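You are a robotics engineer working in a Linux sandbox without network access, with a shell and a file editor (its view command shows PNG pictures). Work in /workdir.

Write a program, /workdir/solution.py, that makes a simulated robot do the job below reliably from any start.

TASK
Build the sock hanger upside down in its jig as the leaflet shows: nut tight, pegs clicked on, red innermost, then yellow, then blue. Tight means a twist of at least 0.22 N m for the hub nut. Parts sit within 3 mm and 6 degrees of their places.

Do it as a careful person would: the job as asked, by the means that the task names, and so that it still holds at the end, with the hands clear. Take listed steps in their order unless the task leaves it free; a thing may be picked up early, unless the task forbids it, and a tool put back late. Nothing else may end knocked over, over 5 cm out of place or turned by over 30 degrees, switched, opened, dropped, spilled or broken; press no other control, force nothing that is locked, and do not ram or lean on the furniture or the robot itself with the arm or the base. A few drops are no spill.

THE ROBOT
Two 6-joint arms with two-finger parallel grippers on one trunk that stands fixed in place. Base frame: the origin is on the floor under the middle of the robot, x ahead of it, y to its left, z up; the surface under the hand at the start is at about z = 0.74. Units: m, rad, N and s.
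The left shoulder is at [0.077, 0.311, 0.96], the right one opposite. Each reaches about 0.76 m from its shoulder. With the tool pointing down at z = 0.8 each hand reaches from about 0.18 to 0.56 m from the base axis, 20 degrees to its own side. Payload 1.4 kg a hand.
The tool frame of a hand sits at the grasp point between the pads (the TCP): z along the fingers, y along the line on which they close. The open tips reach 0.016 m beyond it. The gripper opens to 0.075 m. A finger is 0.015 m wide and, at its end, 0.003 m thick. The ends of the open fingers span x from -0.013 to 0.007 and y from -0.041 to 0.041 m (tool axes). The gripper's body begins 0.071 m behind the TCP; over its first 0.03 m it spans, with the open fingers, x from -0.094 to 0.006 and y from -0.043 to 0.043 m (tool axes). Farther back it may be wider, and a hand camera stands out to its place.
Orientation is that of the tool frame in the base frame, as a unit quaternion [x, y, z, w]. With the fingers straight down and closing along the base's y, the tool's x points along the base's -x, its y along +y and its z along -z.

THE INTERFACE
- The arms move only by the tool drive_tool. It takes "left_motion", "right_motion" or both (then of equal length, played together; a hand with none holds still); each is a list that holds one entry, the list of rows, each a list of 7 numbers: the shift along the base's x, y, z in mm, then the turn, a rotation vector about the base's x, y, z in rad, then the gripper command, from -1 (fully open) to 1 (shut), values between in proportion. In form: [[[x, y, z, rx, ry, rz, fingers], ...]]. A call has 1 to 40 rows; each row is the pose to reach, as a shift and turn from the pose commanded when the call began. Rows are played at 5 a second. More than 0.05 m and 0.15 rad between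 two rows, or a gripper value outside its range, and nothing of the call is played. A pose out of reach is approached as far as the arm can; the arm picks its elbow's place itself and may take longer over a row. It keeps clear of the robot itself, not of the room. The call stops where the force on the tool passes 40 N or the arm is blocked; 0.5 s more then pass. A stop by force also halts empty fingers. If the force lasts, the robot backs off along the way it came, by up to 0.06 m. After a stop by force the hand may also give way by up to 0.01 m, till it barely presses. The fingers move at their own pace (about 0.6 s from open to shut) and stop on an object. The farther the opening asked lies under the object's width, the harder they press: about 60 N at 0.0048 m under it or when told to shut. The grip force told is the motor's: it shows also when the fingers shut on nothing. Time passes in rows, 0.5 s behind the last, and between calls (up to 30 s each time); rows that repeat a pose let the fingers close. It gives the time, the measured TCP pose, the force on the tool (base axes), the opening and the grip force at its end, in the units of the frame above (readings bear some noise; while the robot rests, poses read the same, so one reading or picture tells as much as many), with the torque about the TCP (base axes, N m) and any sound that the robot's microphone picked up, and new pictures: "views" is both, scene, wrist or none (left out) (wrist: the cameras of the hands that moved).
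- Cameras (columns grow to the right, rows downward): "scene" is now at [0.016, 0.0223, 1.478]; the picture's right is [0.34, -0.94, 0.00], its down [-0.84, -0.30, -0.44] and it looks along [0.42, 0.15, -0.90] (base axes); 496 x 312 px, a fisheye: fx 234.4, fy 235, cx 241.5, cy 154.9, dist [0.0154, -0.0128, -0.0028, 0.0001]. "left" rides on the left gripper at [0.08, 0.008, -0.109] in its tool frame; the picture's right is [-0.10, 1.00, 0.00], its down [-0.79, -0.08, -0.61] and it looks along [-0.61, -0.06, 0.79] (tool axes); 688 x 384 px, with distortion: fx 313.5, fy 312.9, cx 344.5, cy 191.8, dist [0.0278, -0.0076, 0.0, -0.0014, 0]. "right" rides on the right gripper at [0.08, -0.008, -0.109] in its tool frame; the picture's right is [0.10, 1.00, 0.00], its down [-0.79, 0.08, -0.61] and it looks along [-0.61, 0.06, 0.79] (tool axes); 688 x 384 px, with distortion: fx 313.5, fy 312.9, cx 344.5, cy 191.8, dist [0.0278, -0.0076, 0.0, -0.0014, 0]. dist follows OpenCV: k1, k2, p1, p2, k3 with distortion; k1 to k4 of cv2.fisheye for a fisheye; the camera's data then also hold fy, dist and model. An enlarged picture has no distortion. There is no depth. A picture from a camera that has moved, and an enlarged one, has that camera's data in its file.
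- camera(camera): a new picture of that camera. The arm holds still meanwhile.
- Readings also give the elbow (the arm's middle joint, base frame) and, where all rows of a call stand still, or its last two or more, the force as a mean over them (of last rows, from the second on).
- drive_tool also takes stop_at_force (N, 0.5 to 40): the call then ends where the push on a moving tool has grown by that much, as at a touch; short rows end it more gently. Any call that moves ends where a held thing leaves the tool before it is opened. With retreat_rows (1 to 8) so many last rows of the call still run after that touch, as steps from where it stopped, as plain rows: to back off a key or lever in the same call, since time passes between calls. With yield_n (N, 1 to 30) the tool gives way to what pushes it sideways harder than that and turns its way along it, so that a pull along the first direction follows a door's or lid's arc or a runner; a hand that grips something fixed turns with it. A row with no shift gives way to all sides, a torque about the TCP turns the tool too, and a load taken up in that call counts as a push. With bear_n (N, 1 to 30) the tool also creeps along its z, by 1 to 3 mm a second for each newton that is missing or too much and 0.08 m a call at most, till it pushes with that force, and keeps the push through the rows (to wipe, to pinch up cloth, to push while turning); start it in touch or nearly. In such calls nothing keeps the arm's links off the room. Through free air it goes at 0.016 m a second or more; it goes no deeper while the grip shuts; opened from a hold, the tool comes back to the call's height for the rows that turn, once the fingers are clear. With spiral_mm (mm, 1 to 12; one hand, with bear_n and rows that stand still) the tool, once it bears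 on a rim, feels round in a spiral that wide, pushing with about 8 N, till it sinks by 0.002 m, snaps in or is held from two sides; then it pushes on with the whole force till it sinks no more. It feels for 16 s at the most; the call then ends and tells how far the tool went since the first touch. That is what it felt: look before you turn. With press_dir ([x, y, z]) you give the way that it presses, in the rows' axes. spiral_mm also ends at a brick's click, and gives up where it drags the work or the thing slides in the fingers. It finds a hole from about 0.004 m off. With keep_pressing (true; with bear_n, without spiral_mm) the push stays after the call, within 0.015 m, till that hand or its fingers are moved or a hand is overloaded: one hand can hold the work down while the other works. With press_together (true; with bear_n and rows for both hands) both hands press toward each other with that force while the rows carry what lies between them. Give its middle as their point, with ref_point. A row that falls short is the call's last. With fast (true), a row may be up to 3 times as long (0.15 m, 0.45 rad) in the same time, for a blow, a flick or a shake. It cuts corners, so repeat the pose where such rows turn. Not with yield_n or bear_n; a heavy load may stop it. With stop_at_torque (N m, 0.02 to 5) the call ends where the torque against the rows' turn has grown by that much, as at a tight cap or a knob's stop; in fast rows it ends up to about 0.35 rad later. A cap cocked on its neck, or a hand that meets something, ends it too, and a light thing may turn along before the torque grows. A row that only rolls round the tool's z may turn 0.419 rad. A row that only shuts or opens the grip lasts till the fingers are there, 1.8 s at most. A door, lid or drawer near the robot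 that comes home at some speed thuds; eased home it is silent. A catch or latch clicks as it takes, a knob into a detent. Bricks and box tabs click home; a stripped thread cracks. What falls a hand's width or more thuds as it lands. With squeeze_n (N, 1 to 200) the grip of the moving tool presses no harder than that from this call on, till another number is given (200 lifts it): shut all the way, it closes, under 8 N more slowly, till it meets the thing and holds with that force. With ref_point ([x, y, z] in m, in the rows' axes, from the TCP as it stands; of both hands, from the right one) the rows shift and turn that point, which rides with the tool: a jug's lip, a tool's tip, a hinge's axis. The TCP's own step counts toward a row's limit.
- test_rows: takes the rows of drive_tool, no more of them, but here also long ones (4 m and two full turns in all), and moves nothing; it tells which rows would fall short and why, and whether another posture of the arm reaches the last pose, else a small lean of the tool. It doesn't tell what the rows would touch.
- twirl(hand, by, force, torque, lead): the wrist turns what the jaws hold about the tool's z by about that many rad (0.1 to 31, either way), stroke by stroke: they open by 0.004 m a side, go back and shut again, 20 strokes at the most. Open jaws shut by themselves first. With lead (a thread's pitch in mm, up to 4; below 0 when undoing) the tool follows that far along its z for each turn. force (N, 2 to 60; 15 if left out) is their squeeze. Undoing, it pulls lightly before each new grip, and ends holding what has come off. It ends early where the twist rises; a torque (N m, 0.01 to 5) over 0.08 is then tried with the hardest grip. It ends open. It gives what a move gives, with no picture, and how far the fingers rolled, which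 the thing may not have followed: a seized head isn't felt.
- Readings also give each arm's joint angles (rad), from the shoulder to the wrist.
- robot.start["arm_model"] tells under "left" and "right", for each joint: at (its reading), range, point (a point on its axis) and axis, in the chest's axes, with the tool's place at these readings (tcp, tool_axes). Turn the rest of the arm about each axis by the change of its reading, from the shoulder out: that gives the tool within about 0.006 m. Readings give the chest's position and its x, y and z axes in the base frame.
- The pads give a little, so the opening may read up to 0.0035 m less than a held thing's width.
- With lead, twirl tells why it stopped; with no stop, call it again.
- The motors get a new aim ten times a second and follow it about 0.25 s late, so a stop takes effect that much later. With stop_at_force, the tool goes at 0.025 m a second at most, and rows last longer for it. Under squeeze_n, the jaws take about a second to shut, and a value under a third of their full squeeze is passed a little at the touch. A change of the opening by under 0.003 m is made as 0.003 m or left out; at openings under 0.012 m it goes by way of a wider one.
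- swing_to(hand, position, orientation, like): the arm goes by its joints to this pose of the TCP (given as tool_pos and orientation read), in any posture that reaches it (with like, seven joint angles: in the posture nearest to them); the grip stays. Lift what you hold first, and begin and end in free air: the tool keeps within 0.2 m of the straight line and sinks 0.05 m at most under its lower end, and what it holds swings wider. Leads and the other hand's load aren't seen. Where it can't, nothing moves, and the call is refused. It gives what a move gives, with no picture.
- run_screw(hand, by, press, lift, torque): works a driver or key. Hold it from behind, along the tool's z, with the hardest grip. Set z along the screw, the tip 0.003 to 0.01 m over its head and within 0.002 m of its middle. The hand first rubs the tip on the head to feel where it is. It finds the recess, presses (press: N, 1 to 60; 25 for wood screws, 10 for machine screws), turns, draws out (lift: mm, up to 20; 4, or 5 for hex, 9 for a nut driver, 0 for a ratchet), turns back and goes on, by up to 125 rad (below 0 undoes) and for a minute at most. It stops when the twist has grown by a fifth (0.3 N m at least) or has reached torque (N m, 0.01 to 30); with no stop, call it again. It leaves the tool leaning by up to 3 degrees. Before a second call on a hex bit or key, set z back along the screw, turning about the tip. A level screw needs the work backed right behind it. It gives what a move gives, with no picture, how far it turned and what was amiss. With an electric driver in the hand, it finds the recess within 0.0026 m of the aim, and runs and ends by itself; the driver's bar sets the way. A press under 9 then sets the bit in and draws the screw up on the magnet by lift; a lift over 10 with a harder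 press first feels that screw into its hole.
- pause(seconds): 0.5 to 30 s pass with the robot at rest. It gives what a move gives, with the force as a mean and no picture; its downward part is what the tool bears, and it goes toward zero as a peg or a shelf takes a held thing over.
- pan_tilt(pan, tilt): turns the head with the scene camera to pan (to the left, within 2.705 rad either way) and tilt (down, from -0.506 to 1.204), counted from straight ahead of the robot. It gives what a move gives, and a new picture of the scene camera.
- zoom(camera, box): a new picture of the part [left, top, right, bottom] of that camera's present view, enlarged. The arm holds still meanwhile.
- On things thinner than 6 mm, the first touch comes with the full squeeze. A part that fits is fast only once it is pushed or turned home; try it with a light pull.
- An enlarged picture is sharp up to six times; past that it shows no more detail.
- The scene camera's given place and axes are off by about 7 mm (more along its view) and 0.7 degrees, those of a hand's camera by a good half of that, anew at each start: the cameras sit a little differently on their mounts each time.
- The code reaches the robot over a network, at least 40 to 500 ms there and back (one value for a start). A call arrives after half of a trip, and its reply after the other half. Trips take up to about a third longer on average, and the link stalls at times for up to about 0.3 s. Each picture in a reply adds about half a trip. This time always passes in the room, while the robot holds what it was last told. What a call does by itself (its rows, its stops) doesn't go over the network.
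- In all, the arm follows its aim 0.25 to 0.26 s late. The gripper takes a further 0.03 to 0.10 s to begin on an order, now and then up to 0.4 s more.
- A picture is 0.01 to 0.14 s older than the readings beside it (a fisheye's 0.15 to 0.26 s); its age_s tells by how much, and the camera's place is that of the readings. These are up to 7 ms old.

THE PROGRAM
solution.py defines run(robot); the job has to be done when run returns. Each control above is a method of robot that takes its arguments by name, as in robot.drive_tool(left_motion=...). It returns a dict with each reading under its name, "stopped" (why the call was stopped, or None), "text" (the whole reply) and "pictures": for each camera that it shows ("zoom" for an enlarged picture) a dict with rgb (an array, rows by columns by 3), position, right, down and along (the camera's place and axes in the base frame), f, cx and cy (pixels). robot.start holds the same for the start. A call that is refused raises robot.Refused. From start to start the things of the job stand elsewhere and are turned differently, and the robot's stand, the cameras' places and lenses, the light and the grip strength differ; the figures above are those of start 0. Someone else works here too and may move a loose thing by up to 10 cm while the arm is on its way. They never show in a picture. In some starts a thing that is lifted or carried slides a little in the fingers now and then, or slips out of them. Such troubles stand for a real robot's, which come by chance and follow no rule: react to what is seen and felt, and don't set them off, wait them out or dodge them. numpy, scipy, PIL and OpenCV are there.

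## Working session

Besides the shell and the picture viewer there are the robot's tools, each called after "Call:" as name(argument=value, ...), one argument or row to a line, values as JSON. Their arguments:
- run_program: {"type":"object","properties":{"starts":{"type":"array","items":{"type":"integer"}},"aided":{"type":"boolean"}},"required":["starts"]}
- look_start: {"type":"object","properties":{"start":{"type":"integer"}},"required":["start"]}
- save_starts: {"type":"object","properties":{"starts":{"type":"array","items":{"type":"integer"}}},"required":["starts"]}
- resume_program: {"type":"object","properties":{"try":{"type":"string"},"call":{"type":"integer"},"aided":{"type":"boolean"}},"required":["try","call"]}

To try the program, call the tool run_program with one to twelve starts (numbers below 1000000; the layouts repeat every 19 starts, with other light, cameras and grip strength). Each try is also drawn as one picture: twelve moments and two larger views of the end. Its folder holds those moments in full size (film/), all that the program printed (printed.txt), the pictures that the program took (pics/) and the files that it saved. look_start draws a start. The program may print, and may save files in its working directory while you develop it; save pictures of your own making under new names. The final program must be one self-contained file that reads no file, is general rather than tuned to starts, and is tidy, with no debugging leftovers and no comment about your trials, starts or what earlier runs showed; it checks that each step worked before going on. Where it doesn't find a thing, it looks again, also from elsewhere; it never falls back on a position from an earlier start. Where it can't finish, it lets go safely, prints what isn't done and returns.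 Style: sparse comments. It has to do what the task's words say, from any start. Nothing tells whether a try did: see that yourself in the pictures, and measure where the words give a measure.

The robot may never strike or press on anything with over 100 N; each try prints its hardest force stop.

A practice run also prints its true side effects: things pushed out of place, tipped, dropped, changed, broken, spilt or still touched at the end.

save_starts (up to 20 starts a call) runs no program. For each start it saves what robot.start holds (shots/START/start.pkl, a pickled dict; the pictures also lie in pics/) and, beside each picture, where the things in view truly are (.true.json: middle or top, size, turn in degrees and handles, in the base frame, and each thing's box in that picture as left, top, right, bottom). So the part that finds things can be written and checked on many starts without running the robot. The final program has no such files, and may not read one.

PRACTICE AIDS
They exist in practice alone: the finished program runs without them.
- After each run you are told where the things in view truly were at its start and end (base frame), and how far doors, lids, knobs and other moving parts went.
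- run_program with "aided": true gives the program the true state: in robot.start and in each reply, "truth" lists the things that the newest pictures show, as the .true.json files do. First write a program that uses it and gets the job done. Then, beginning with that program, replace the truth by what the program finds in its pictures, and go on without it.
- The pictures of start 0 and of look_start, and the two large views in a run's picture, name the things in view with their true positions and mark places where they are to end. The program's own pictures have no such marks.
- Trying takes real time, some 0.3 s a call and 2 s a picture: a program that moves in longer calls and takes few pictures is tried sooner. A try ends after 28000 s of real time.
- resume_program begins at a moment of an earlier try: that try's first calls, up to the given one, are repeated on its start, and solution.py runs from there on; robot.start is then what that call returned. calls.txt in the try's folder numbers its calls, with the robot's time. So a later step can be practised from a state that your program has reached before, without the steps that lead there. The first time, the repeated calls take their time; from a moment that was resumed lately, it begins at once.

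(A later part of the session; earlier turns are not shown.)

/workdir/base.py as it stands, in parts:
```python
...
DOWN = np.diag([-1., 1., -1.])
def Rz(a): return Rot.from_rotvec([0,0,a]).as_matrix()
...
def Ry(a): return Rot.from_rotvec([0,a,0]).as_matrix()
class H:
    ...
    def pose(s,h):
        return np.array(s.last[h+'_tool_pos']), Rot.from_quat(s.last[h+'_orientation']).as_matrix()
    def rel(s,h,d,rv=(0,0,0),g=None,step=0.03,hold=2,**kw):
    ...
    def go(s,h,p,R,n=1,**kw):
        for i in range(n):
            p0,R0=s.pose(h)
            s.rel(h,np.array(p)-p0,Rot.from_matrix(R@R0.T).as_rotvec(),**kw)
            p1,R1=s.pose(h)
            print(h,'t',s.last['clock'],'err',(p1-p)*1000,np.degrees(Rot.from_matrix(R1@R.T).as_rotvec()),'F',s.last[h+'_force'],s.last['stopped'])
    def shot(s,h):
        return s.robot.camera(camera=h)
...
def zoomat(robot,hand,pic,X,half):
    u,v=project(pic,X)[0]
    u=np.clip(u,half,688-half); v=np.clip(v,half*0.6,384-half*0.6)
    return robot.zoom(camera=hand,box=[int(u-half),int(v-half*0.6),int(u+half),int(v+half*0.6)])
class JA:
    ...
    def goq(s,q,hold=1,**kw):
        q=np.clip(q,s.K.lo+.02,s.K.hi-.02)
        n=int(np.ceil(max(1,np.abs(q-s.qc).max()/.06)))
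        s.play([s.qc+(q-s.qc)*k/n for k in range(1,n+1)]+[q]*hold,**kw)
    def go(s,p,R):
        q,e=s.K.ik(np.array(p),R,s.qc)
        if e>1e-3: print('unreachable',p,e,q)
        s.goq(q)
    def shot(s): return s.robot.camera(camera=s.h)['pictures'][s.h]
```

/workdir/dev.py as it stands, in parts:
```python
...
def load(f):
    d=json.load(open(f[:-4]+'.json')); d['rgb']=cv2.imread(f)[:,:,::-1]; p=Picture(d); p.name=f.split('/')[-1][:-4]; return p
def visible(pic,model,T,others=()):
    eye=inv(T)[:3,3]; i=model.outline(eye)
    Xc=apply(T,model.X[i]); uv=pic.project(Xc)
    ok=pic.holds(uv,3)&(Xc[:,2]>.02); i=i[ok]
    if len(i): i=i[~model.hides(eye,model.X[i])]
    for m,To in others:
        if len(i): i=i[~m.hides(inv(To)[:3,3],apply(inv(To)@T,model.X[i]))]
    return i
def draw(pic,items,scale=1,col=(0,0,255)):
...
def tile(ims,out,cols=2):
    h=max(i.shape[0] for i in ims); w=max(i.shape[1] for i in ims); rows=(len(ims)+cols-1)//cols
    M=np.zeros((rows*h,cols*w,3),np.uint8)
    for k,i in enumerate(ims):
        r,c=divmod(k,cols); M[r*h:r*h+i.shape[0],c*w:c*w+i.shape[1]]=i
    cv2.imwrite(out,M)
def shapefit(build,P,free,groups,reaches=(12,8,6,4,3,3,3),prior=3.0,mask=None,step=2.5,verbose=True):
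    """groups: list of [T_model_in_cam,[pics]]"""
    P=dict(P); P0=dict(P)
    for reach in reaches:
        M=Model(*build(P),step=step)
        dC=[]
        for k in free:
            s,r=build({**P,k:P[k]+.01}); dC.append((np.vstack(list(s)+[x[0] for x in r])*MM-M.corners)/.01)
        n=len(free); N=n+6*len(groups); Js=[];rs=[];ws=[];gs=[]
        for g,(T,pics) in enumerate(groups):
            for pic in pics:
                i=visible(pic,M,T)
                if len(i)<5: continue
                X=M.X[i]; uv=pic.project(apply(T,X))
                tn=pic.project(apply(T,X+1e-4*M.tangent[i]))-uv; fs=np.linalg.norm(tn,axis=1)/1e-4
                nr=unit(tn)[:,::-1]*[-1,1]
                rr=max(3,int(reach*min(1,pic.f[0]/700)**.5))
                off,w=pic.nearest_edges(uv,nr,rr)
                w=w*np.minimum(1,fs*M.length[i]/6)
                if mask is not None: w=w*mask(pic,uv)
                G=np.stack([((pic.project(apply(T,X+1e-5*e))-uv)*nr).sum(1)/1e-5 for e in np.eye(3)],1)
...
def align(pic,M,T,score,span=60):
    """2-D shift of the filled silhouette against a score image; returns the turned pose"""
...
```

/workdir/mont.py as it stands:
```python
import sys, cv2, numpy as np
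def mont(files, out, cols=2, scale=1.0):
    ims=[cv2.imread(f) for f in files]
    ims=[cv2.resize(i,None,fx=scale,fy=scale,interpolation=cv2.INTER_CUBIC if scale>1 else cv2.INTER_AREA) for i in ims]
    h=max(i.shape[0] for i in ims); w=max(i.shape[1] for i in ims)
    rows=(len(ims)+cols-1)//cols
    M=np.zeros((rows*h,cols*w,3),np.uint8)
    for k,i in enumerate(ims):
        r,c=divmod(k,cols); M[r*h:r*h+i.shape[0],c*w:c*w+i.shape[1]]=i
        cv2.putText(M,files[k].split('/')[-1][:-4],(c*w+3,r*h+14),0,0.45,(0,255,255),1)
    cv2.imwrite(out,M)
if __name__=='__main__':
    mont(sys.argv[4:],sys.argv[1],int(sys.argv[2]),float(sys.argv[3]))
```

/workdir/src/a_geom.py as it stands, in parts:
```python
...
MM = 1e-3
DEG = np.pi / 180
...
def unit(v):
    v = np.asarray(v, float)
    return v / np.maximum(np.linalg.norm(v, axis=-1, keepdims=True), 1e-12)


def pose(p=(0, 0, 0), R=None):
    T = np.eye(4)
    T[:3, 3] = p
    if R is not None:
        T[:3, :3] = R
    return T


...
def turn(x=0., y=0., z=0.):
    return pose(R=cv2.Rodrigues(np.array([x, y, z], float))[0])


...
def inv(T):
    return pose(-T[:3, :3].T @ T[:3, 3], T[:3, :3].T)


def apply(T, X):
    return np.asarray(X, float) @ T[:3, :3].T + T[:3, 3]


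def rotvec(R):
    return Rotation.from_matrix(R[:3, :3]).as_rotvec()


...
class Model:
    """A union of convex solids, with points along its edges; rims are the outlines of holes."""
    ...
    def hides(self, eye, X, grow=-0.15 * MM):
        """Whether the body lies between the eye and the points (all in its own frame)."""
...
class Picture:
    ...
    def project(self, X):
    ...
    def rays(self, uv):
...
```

View /workdir/v/a.png

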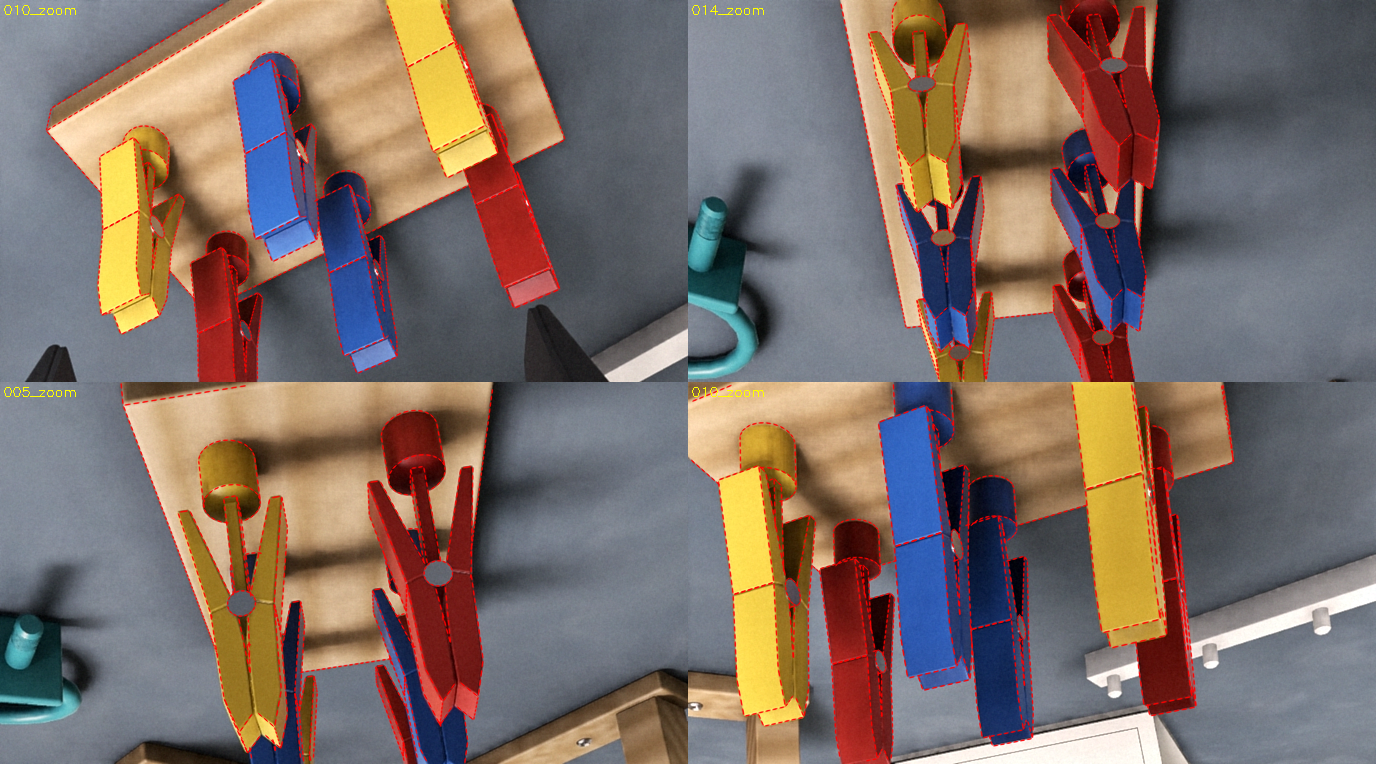

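```bash
cd /workdir; cat base.py > solution.py; cat >> solution.py <<'EOF'
def run(robot):
    L=JA(robot,'left'); Rr=JA(robot,'right')
    def tp(az,tilt): return Rz(np.radians(az))@Ry(-np.radians(tilt))@DOWN
    Rr.go([.36,-.17,.99],tp(85,45))
    for az,tilt in ((0,0),(-45,0),(-90,0),(-135,0),(50,0),(0,60),(-90,50)):
        L.go([.35,.14,.93 if tilt==0 else 1.0],tp(az,tilt))
        pic=Rr.shot(); zoomat(robot,'right',pic,[.35,.14,1.0],200)
    L.go([.50,.10,1.0],tp(-15,55))
    for g in (-1,-.5,0,.5,.75,1):
        L.g=g; L.goq(L.qc,hold=5); L.shot(); robot.zoom(camera='left',box=[172,120,516,312]); print(g,L.last['left_opening'],L.last['left_finger_force'])
    L.g=-1; L.go([.3,.4,1.0],tp(0,20))
    Rr.go([.50,-.10,1.0],tp(5,55))
    for g in (-1,0,.75):
        Rr.g=g; Rr.goq(Rr.qc,hold=5); Rr.shot(); robot.zoom(camera='right',box=[172,120,516,312]); print(g,Rr.last['right_opening'])
    pickle.dump((L.log,Rr.log),open('log.pkl','wb'))
EOF
```

```text
(no output)
```

Call:
run_program(
  starts=[0],
)

```text
start 0: the program ran to its end; ended at 82 s after 53 calls; force stops 0; side effects: none; picture: runs/008_start0/film.png
truly, at the start (base frame, m): hanger hook middle [0.334, 0.129, 0.751], turned -25.0 degrees; hanger hub middle [0.534, -0.196, 0.747], turned -2.0 degrees; hanger arm middle [0.597, 0.262, 0.75], turned -72.0 degrees; hanger arm middle [0.449, -0.465, 0.75], turned 19.0 degrees; hanger arm middle [0.423, 0.373, 0.75], turned -12.0 degrees; hanger arm middle [0.475, -0.607, 0.75], turned 34.0 degrees; hub nut middle [0.318, -0.06, 0.75], turned 170.0 degrees; hanger peg middle [0.463, 0.227, 0.791], turned 4.0 degrees; hanger peg middle [0.56, -0.331, 0.791], turned -5.0 degrees; hanger peg middle [0.519, -0.284, 0.791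], turned -5.0 degrees; hanger peg middle [0.469, 0.139, 0.791], turned 4.0 degrees; hanger peg middle [0.512, -0.371, 0.791], turned -5.0 degrees; hanger peg middle [0.421, 0.18, 0.791], turned 4.0 degrees; hanger peg middle [0.557, -0.375, 0.791], turned -5.0 degrees; hanger peg middle [0.424, 0.136, 0.791], turned 4.0 degrees; hanger peg middle [0.564, -0.287, 0.791], turned -5.0 degrees
truly, at the end (base frame, m): hanger hook middle [0.334, 0.129, 0.751], turned -25.0 degrees; hanger hub middle [0.534, -0.196, 0.747], turned -2.0 degrees; hanger arm middle [0.597, 0.262, 0.75], turned -72.0 degrees; hanger arm middle [0.449, -0.465, 0.75], turned 19.0 degrees; hanger arm middle [0.423, 0.373, 0.75], turned -12.0 degrees; hanger arm middle [0.475, -0.607, 0.75], turned 34.0 degrees; hub nut middle [0.318, -0.06, 0.75], turned 170.0 degrees; hanger peg middle [0.463, 0.227, 0.791], turned 4.0 degrees; hanger peg middle [0.56, -0.331, 0.791], turned -5.0 degrees; hanger peg middle [0.519, -0.284, 0.791], turned -5.0 degrees; hanger peg middle [0.469, 0.139, 0.791], turned 4.0 degrees; hanger peg middle [0.512, -0.371, 0.791], turned -5.0 degrees; hanger peg middle [0.421, 0.18, 0.791], turned 4.0 degrees; hanger peg middle [0.557, -0.375, 0.791], turned -5.0 degrees; hanger peg middle [0.424, 0.136, 0.791], turned 4.0 degrees; hanger peg middle [0.564, -0.287, 0.791], turned -5.0 degrees
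unreachable [0.35, 0.14, 0.93] 0.4192780193995441 [ 0.4392 -0.2755  2.2605  1.1564  1.5705 -2.0595]
-1 0.075 0.1
-0.5 0.056 0.0
0 0.0381 0.0
0.5 0.019 0.1
0.75 0.0101 0.1
1 0.0 46.1
-1 0.075
0 0.0381
0.75 0.0101
```

```bash
cd /workdir; cat runs/008_start0/printed.txt | cut -c1-200 | head -20; ls runs/008_start0/pics/*.png | xargs -n1 basename | tr '\n' ' '; python3 mont.py v/a.png 2 1 $(ls runs/008_start0/pics/*zoom.png | sed -n '1p;2p;3p;4p;6p;7p;8p;12p')
```

```text
unreachable [0.35, 0.14, 0.93] 0.4192780193995441 [ 0.4392 -0.2755  2.2605  1.1564  1.5705 -2.0595]
-1 0.075 0.1
-0.5 0.056 0.0
0 0.0381 0.0
0.5 0.019 0.1
0.75 0.0101 0.1
1 0.0 46.1
-1 0.075
0 0.0381
0.75 0.0101
000_left.png 000_right.png 000_scene.png 004_right.png 005_zoom.png 007_right.png 008_zoom.png 011_right.png 012_zoom.png 014_right.png 015_zoom.png 018_right.png 019_zoom.png 023_right.png 024_zoom.png 027_right.png 028_zoom.png 032_left.png 033_zoom.png 035_left.png 036_zoom.png 039_left.png 040_zoom.png 042_left.png 044_zoom.png 046_left.png 047_zoom.png 050_left.png 051_zoom.png 056_right.png 057_zoom.png 059_right.png 061_zoom.png 063_right.png 064_zoom.png 
```

View /workdir/v/a.png

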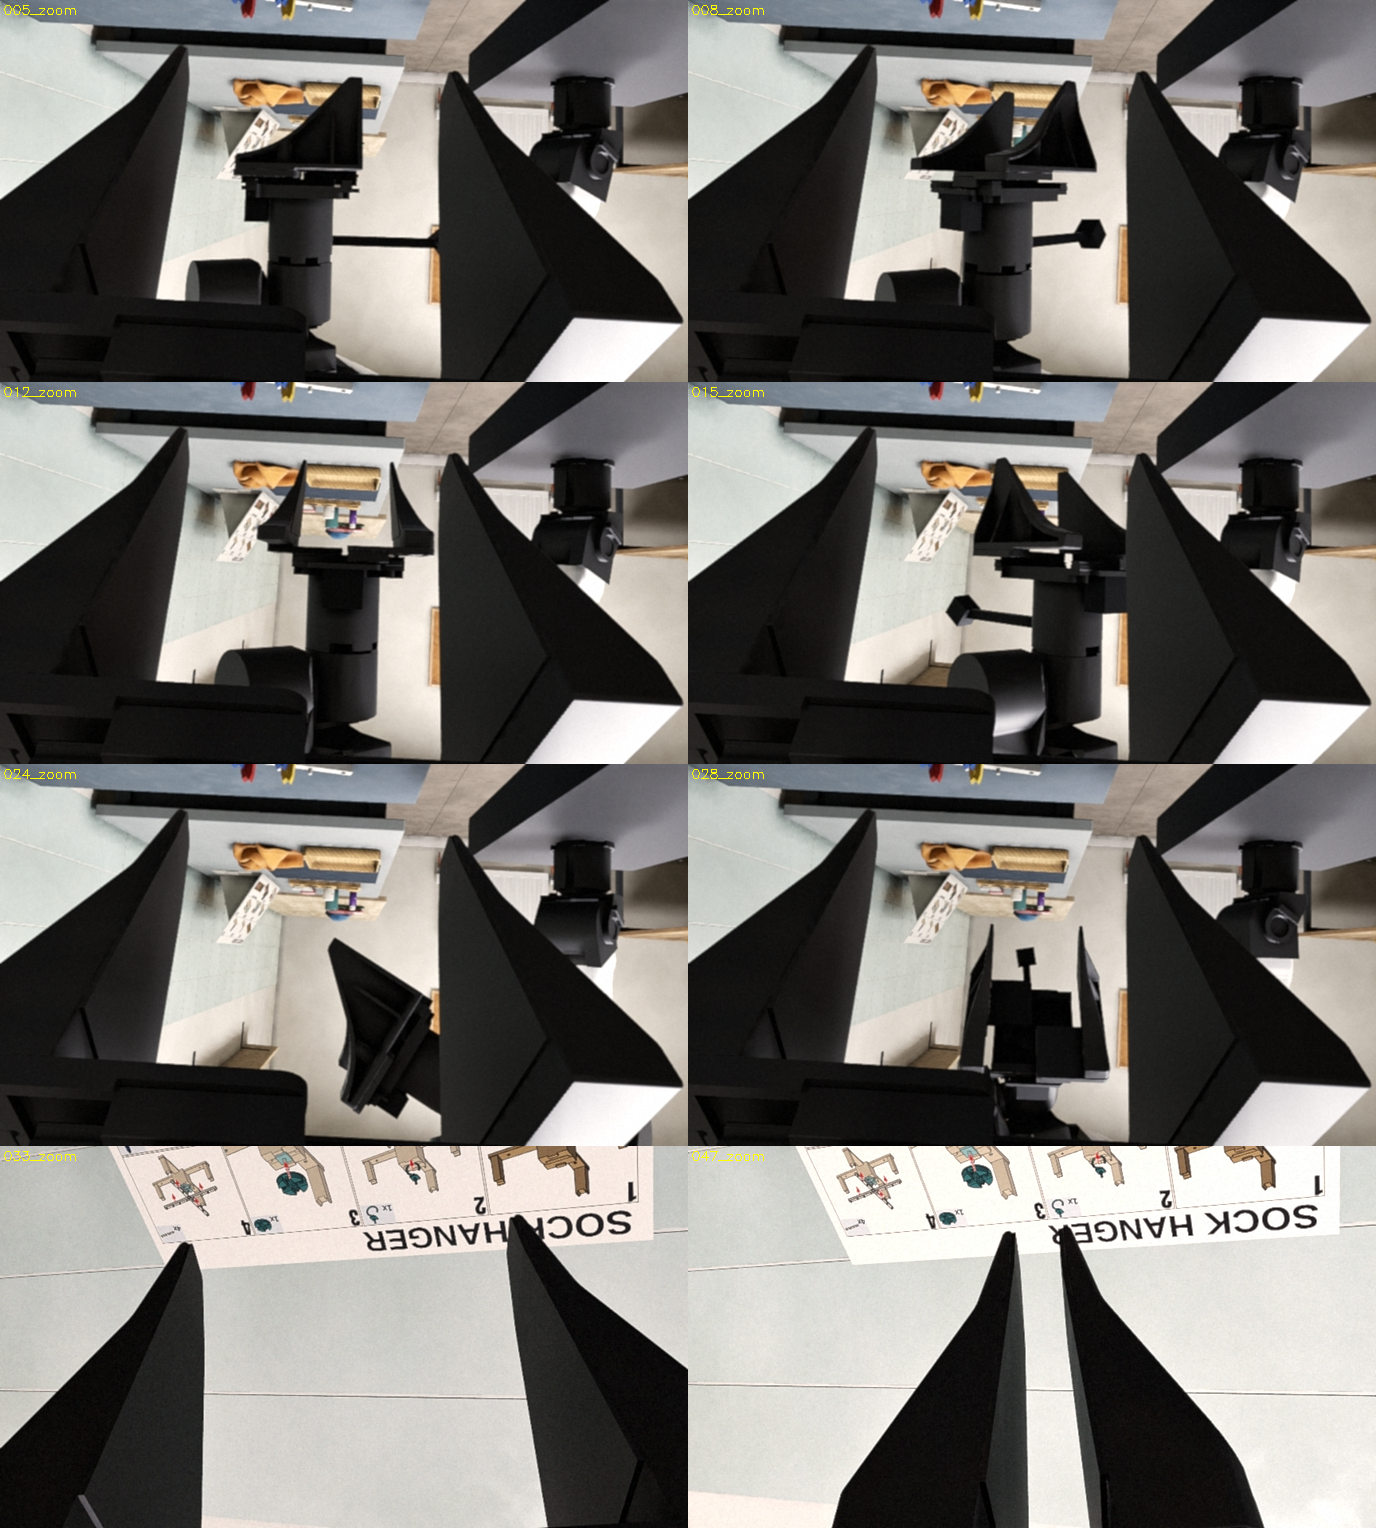

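```bash
cd /workdir; python3 - <<'EOF'
s=open('dev.py').read()
s=s.replace("""        M=Model(*build(P),step=step)
        dC=[]
        for k in free:
            s,r=build({**P,k:P[k]+.01}); dC.append((np.vstack(list(s)+[x[0] for x in r])*MM-M.corners)/.01)
""","""        cache={}
        def get(pic):
            ex=getattr(pic,'extra',{}); key=str(ex)
            if key not in cache:
                M=Model(*build({**P,**ex}),step=step); dC=[]
                for k in free:
                    s,r=build({**P,**ex,k:P[k]+.01}); dC.append((np.vstack(list(s)+[x[0] for x in r])*MM-M.corners)/.01)
                cache[key]=M,dC
            return cache[key]
""").replace("                i=visible(pic,M,T)\n                if len(i)<5","                M,dC=get(pic); i=visible(pic,M,T)\n                if getattr(pic,'sil',0) and len(i): i=silhouette(pic,M,T,i)\n                if len(i)<5")
s+='''
def silhouette(pic,M,T,i):
    eye=inv(T)[:3,3]; X=M.X[i]; s=unit(np.cross(M.tangent[i],X-eye))*.5*MM
    far=lambda Y: eye+(Y-eye)*3
    return i[M.hides(eye,far(X+s),0)!=M.hides(eye,far(X-s),0)]
'''
open('dev.py','w').write(s)
EOF
cat > fitfin.py <<'EOF'
from dev import *
D='runs/008_start0/pics/'
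def fingers(P):
    S=[]; o=P['o']/2
    lv=[(16,P['xf0'],P['xb0'],P['t0'],P['t0'])]+[(P[f'z{k}'],P[f'xf{k}'],P[f'xb{k}'],P[f't{k}'],P[f'u{k}']) for k in range(1,7)]
    for sg in (1,-1):
        R=[np.array([[xf,sg*o,z],[xf,sg*(o+t),z],[xb,sg*(o+u),z],[xb,sg*o,z]]) for z,xf,xb,t,u in lv]
        S+=[np.vstack(R[k:k+2]) for k in range(6)]
    return S,[]
P=dict(xf0=6,xb0=-5,t0=3,o=75)
for k,(z,xb,t) in enumerate([(6,-12,4.5),(-8,-21,7),(-25,-34,13),(-42,-53,20),(-53,-90,26),(-62,-92,27)],1): P.update({f'z{k}':z,f'xf{k}':6,f'xb{k}':xb,f't{k}':t,f'u{k}':t})
Ll,Rl=pickle.load(open('runs/008_start0/log.pkl','rb'))
def tool(r,h): return pose(r[h+'_tool_pos'],Rotation.from_quat(r[h+'_orientation']).as_matrix())
def dark(p): return np.clip((70.-p.rgb.max(2))/20,-1,1)
G=[]
for h,log,files,ops in (('left',Ll[-9],['032_left','033_zoom','035_left','036_zoom','039_left','040_zoom','042_left','044_zoom','046_left','047_zoom'],[75,56,38.1,19,10.1]),('right',Rl[-1],['056_right','057_zoom','059_right','061_zoom','063_right','064_zoom'],[75,38.1,10.1])):
    pics=[load(D+f+'.png') for f in files]
    for k,p in enumerate(pics): p.extra={'o':ops[k//2]}; p.sil=1
    best=min(Ll if h=='left' else Rl,key=lambda l:abs(np.linalg.norm(np.array(l['r'][h+'_tool_pos'])-pics[0].told[:3,3])-.1355)+abs((inv(tool(l['r'],h))@pics[0].told)[0,3]-.08))
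    T=inv(pics[0].told)@tool(best['r'],h); print(inv(T))
    G.append([align(pics[0],Model(*fingers(P)),T,dark(pics[0]),20),pics])
cams=[inv(g[0]) for g in G]
calls=[l.split() for l in open('runs/008_start0/calls.txt')]
for f,n in (('005_zoom',3),('008_zoom',6),('012_zoom',9),('015_zoom',12),('024_zoom',19)):
    p=load(D+f+'.png'); p.sil=1
    ts=[float(c[1]) for c in calls if c[2]=='zoom']; t=ts[['005_zoom','008_zoom','012_zoom','015_zoom','019_zoom','024_zoom'].index(f)]
    l=[l for l in Ll if l['r']['clock']<t][-1]
    T=inv(p.told)@tool(l['r'],'left'); G.append([T,[p]])
M=Model(*fingers(P))
for g,tip in zip(G[2:],[(355,78),(381,82),(392,79),(315,77),(334,175)]):
    c=apply(g[0],[[0,.039,.016],[0,-.039,.016]]); uv=g[1][0].project(c)
    k=np.argmin(c[:,2]) if tip[0]!=392 else np.argmax(uv[:,0])
    a,b=unit(g[1][0].rays([uv[k],tip])); g[0]=turn(*np.cross(a,b))@g[0]
def mask(p,uv):
    if hasattr(p,'extra'): return (uv[:,1]<(300 if 'zoom' not in p.name else 380))*1.
    return ((uv[:,0]>200)&(uv[:,0]<436)&(uv[:,1]<(175 if p.name!='024_zoom' else 300)))*1.
shapefit(fingers,P,[],G,reaches=(12,8,6),mask=mask,verbose=False)
P=shapefit(fingers,P,[k for k in P if k not in('o','xf3','xf4')],G,reaches=(16,12,10,8,6,6,4,4,3),mask=mask,prior=4)
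print([(inv(g[0])[:3,3]*1000,rotvec(inv(c)@inv(g[0]))/DEG) for g,c in zip(G,cams)])
print([ (16,round(P['xf0'],1),round(P['xb0'],1),round(P['t0'],1))]+[tuple(round(float(P[f'{n}{k}']),1) for n in ('z','xf','xb','t','u')) for k in range(1,7)])
tile([draw(g[1][k],[(Model(*fingers({**P,**getattr(g[1][k],'extra',{})})),g[0])]) for g,k in ((G[0],0),(G[0],7),(G[1],3),(G[2],0))],'v/a.png')
EOF
python3 fitfin.py | grep -v '^xf0'
```

```text
[[-0.0974 -0.7869 -0.6093  0.0793]
 [ 0.9952 -0.076  -0.061   0.0067]
 [ 0.0017 -0.6124  0.7906 -0.1098]
 [ 0.      0.      0.      1.    ]]
[[ 0.0943 -0.785  -0.6123  0.0808]
 [ 0.9955  0.0768  0.0548 -0.0075]
 [ 0.004  -0.6148  0.7887 -0.1101]
 [ 0.      0.      0.      1.    ]]Traceback (most recent call last):
  File "/workdir/fitfin.py", line 26, in <module>
    ts=[float(c[1]) for c in calls if c[2]=='zoom']; t=ts[['005_zoom','008_zoom','012_zoom','015_zoom','019_zoom','024_zoom'].index(f)]
                                                       ~~^^^^^^^^^^^^^^^^^^^^^^^^^^^^^^^^^^^^^^^^^^^^^^^^^^^^^^^^^^^^^^^^^^^^^^^^^^^^^^
IndexError: list index out of range
```

View /workdir/v/a.png

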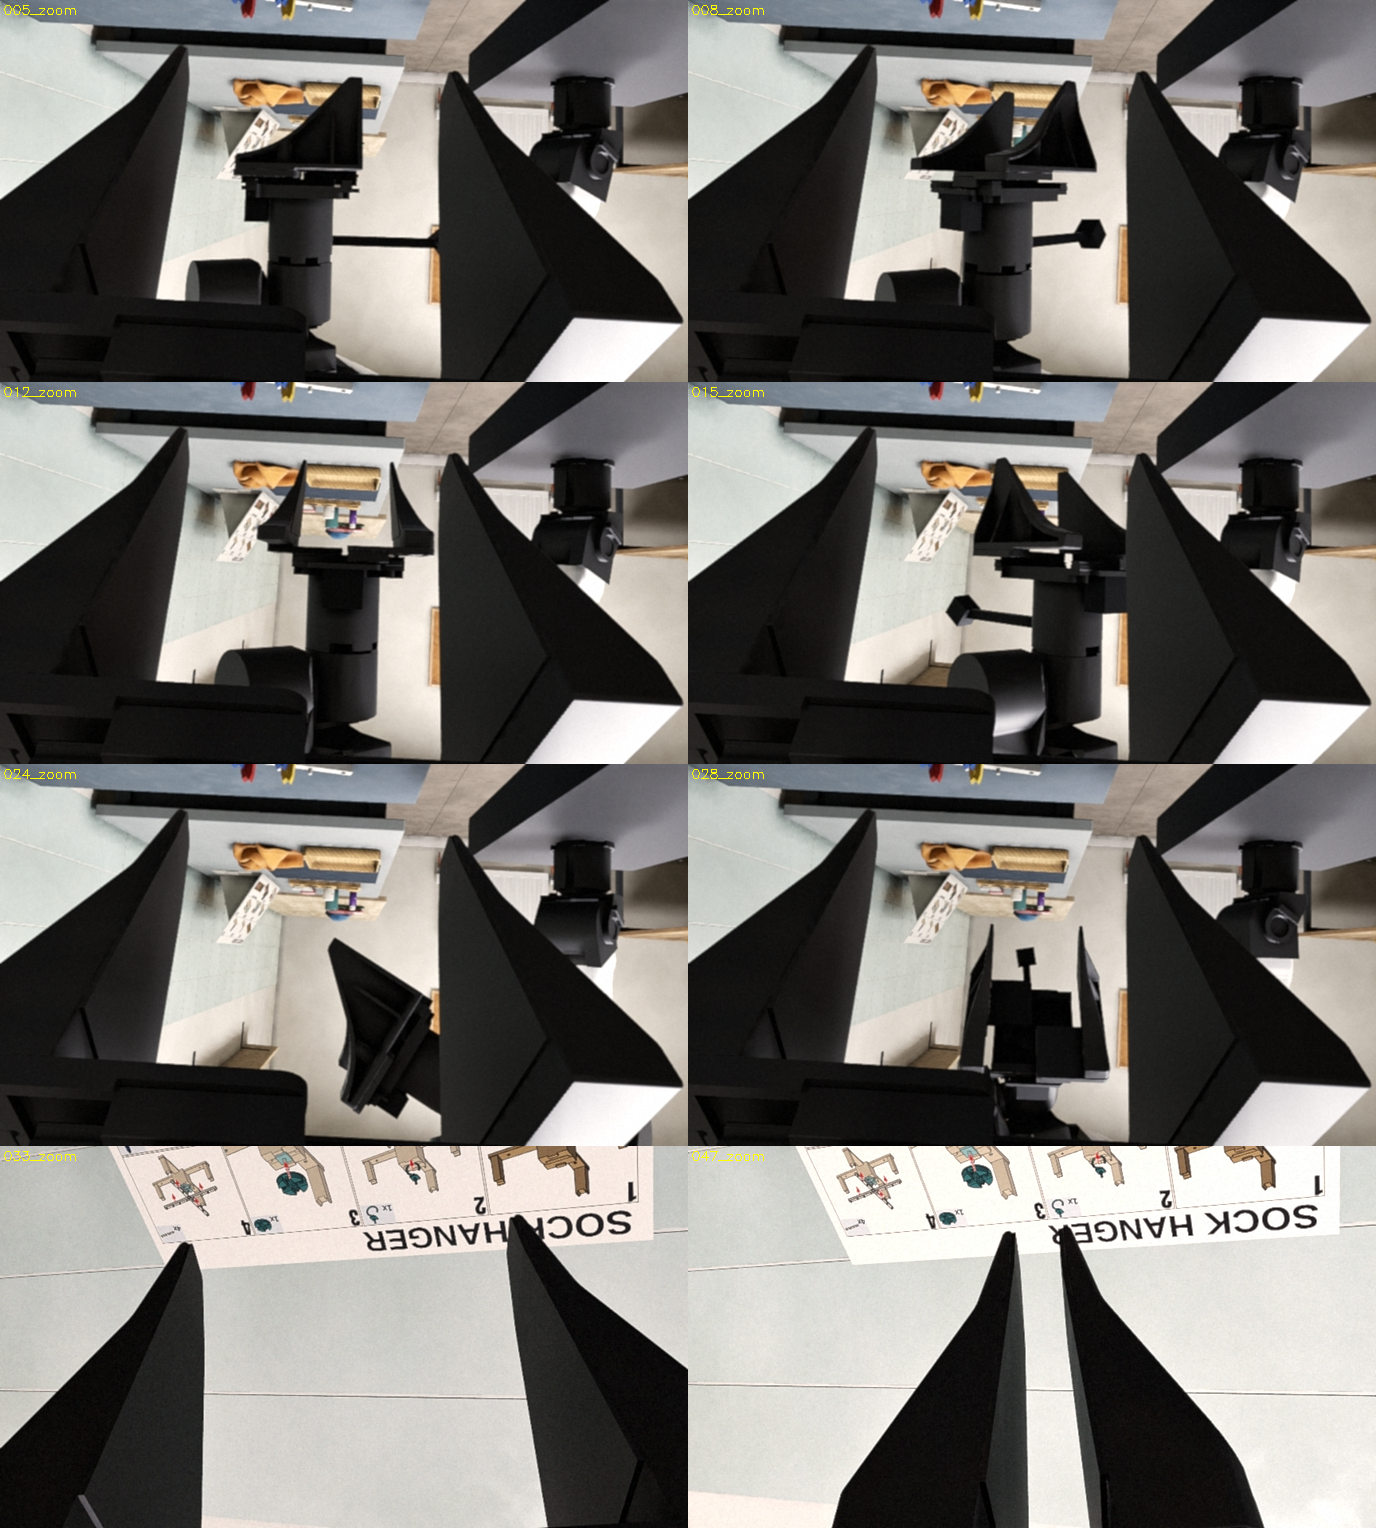

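```bash
cd /workdir; sed -i "s/if c\[2\]=='zoom'/if c[3]=='zoom'/" fitfin.py; rm v/a.png; python3 fitfin.py | grep -v '^xf0' | tail -4
```

```text
 [ 0.      0.      0.      1.    ]]
fit [0.89, 0.88, 0.75, 0.8, 0.82, 0.8, 0.8] med 0.1736901204447884
[(array([  82.5549,    5.3196, -110.6008]), array([-1.2856,  0.6716,  0.0548])), (array([  77.2256,   -8.398 , -109.2326]), array([ 1.1333,  0.4493, -0.2122]))]
[(16, np.float64(6.7), np.float64(-4.0), np.float64(2.7)), (5.8, 6.5, -13.9, 4.6, 3.5), (-11.0, 6.4, -25.4, 7.5, 8.0), (-25.6, 6.0, -33.6, 13.7, 14.6), (-40.1, 6.0, -56.1, 19.5, 20.6), (-50.9, 5.9, -89.2, 23.8, 25.5), (-61.2, 2.4, -91.4, 25.2, 27.6)]
```

View /workdir/v/a.png

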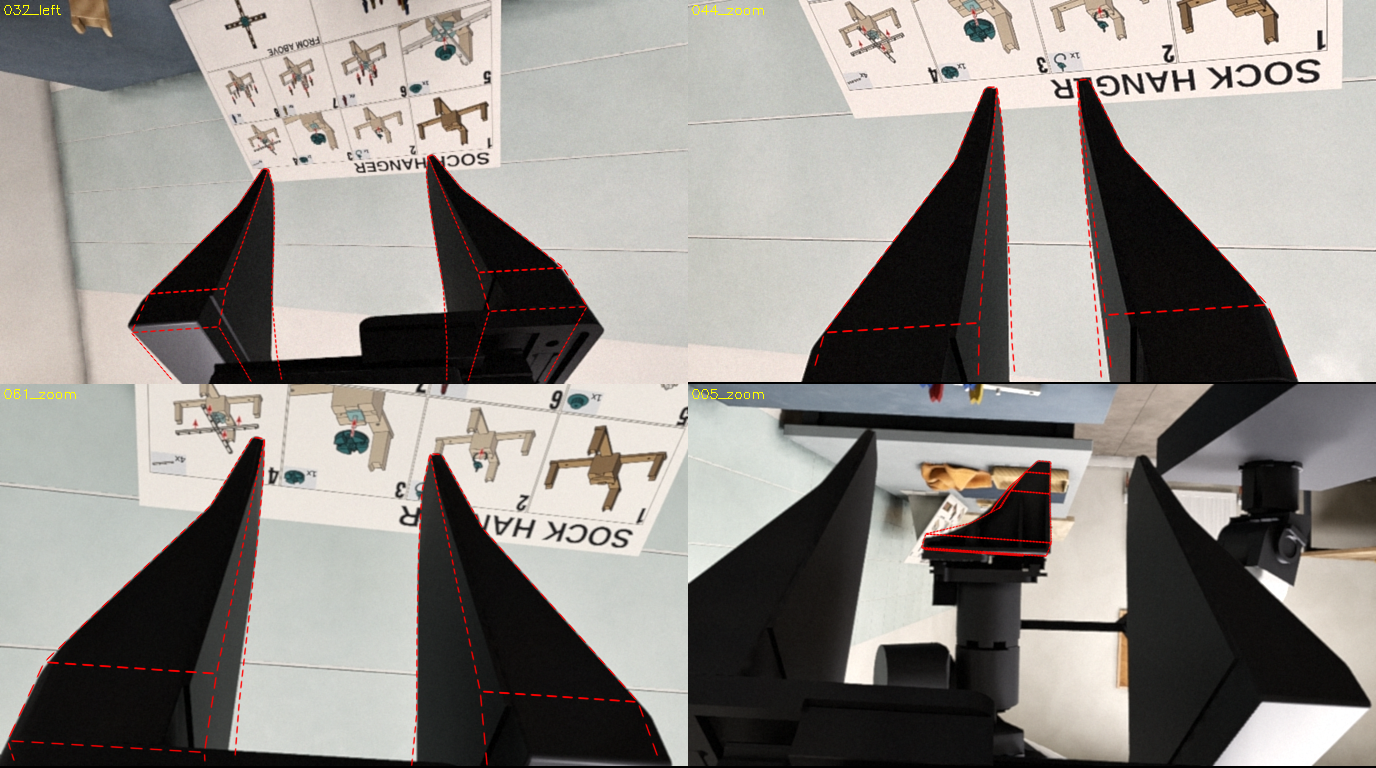

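```bash
cd /workdir; python3 - <<'EOF'
s=open('fitfin.py').read()
s=s.replace("P['t0'],P['t0'])]","P['t0'],P['t0'],P['i0'],P['i0'])]").replace("P[f'u{k}']) for k in range(1,7)]\n    for sg","P[f'u{k}'],P[f'i{k}'],P[f'i{k}']) for k in range(1,7)]\n    for sg")
s=s.replace("[[xf,sg*o,z],","[[xf,sg*(o+i),z],").replace("[xb,sg*o,z]]) for z,xf,xb,t,u in lv","[xb,sg*(o+j),z]]) for z,xf,xb,t,u,i,j in lv")
s=s.replace("t0=3,o=75)","t0=3,o=75,i0=0)").replace("f'u{k}':t}","f'u{k}':t,f'i{k}':.1*k}").replace("('z','xf','xb','t','u')","('z','xf','xb','t','u','i')").replace("round(P['t0'],1))]","round(P['t0'],1),P['i0'])]")
open('fitfin.py','w').write(s)
EOF
python3 fitfin.py | tail -3
```

```text
fit [0.97, 0.96, 0.9, 0.95, 0.83, 0.95, 0.94] med 0.1380889526498682
[(array([  83.7966,    5.4148, -109.7332]), array([-2.1367,  0.7049,  0.1223])), (array([  78.4485,   -8.4756, -108.4094]), array([ 0.2733,  0.4066, -0.2836]))]
[(16, np.float64(5.9), np.float64(-4.7), np.float64(2.8), np.float64(0.07255125747244279)), (4.3, 6.0, -15.2, 4.8, 5.0, -0.0), (-11.0, 6.1, -29.0, 7.5, 8.0, 0.8), (-25.0, 6.0, -41.6, 13.2, 13.8, 1.7), (-39.7, 6.0, -56.3, 19.4, 21.1, 1.6), (-51.0, 6.2, -89.4, 23.8, 25.7, 2.1), (-60.4, 3.2, -91.7, 25.1, 26.1, 2.5)]
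```

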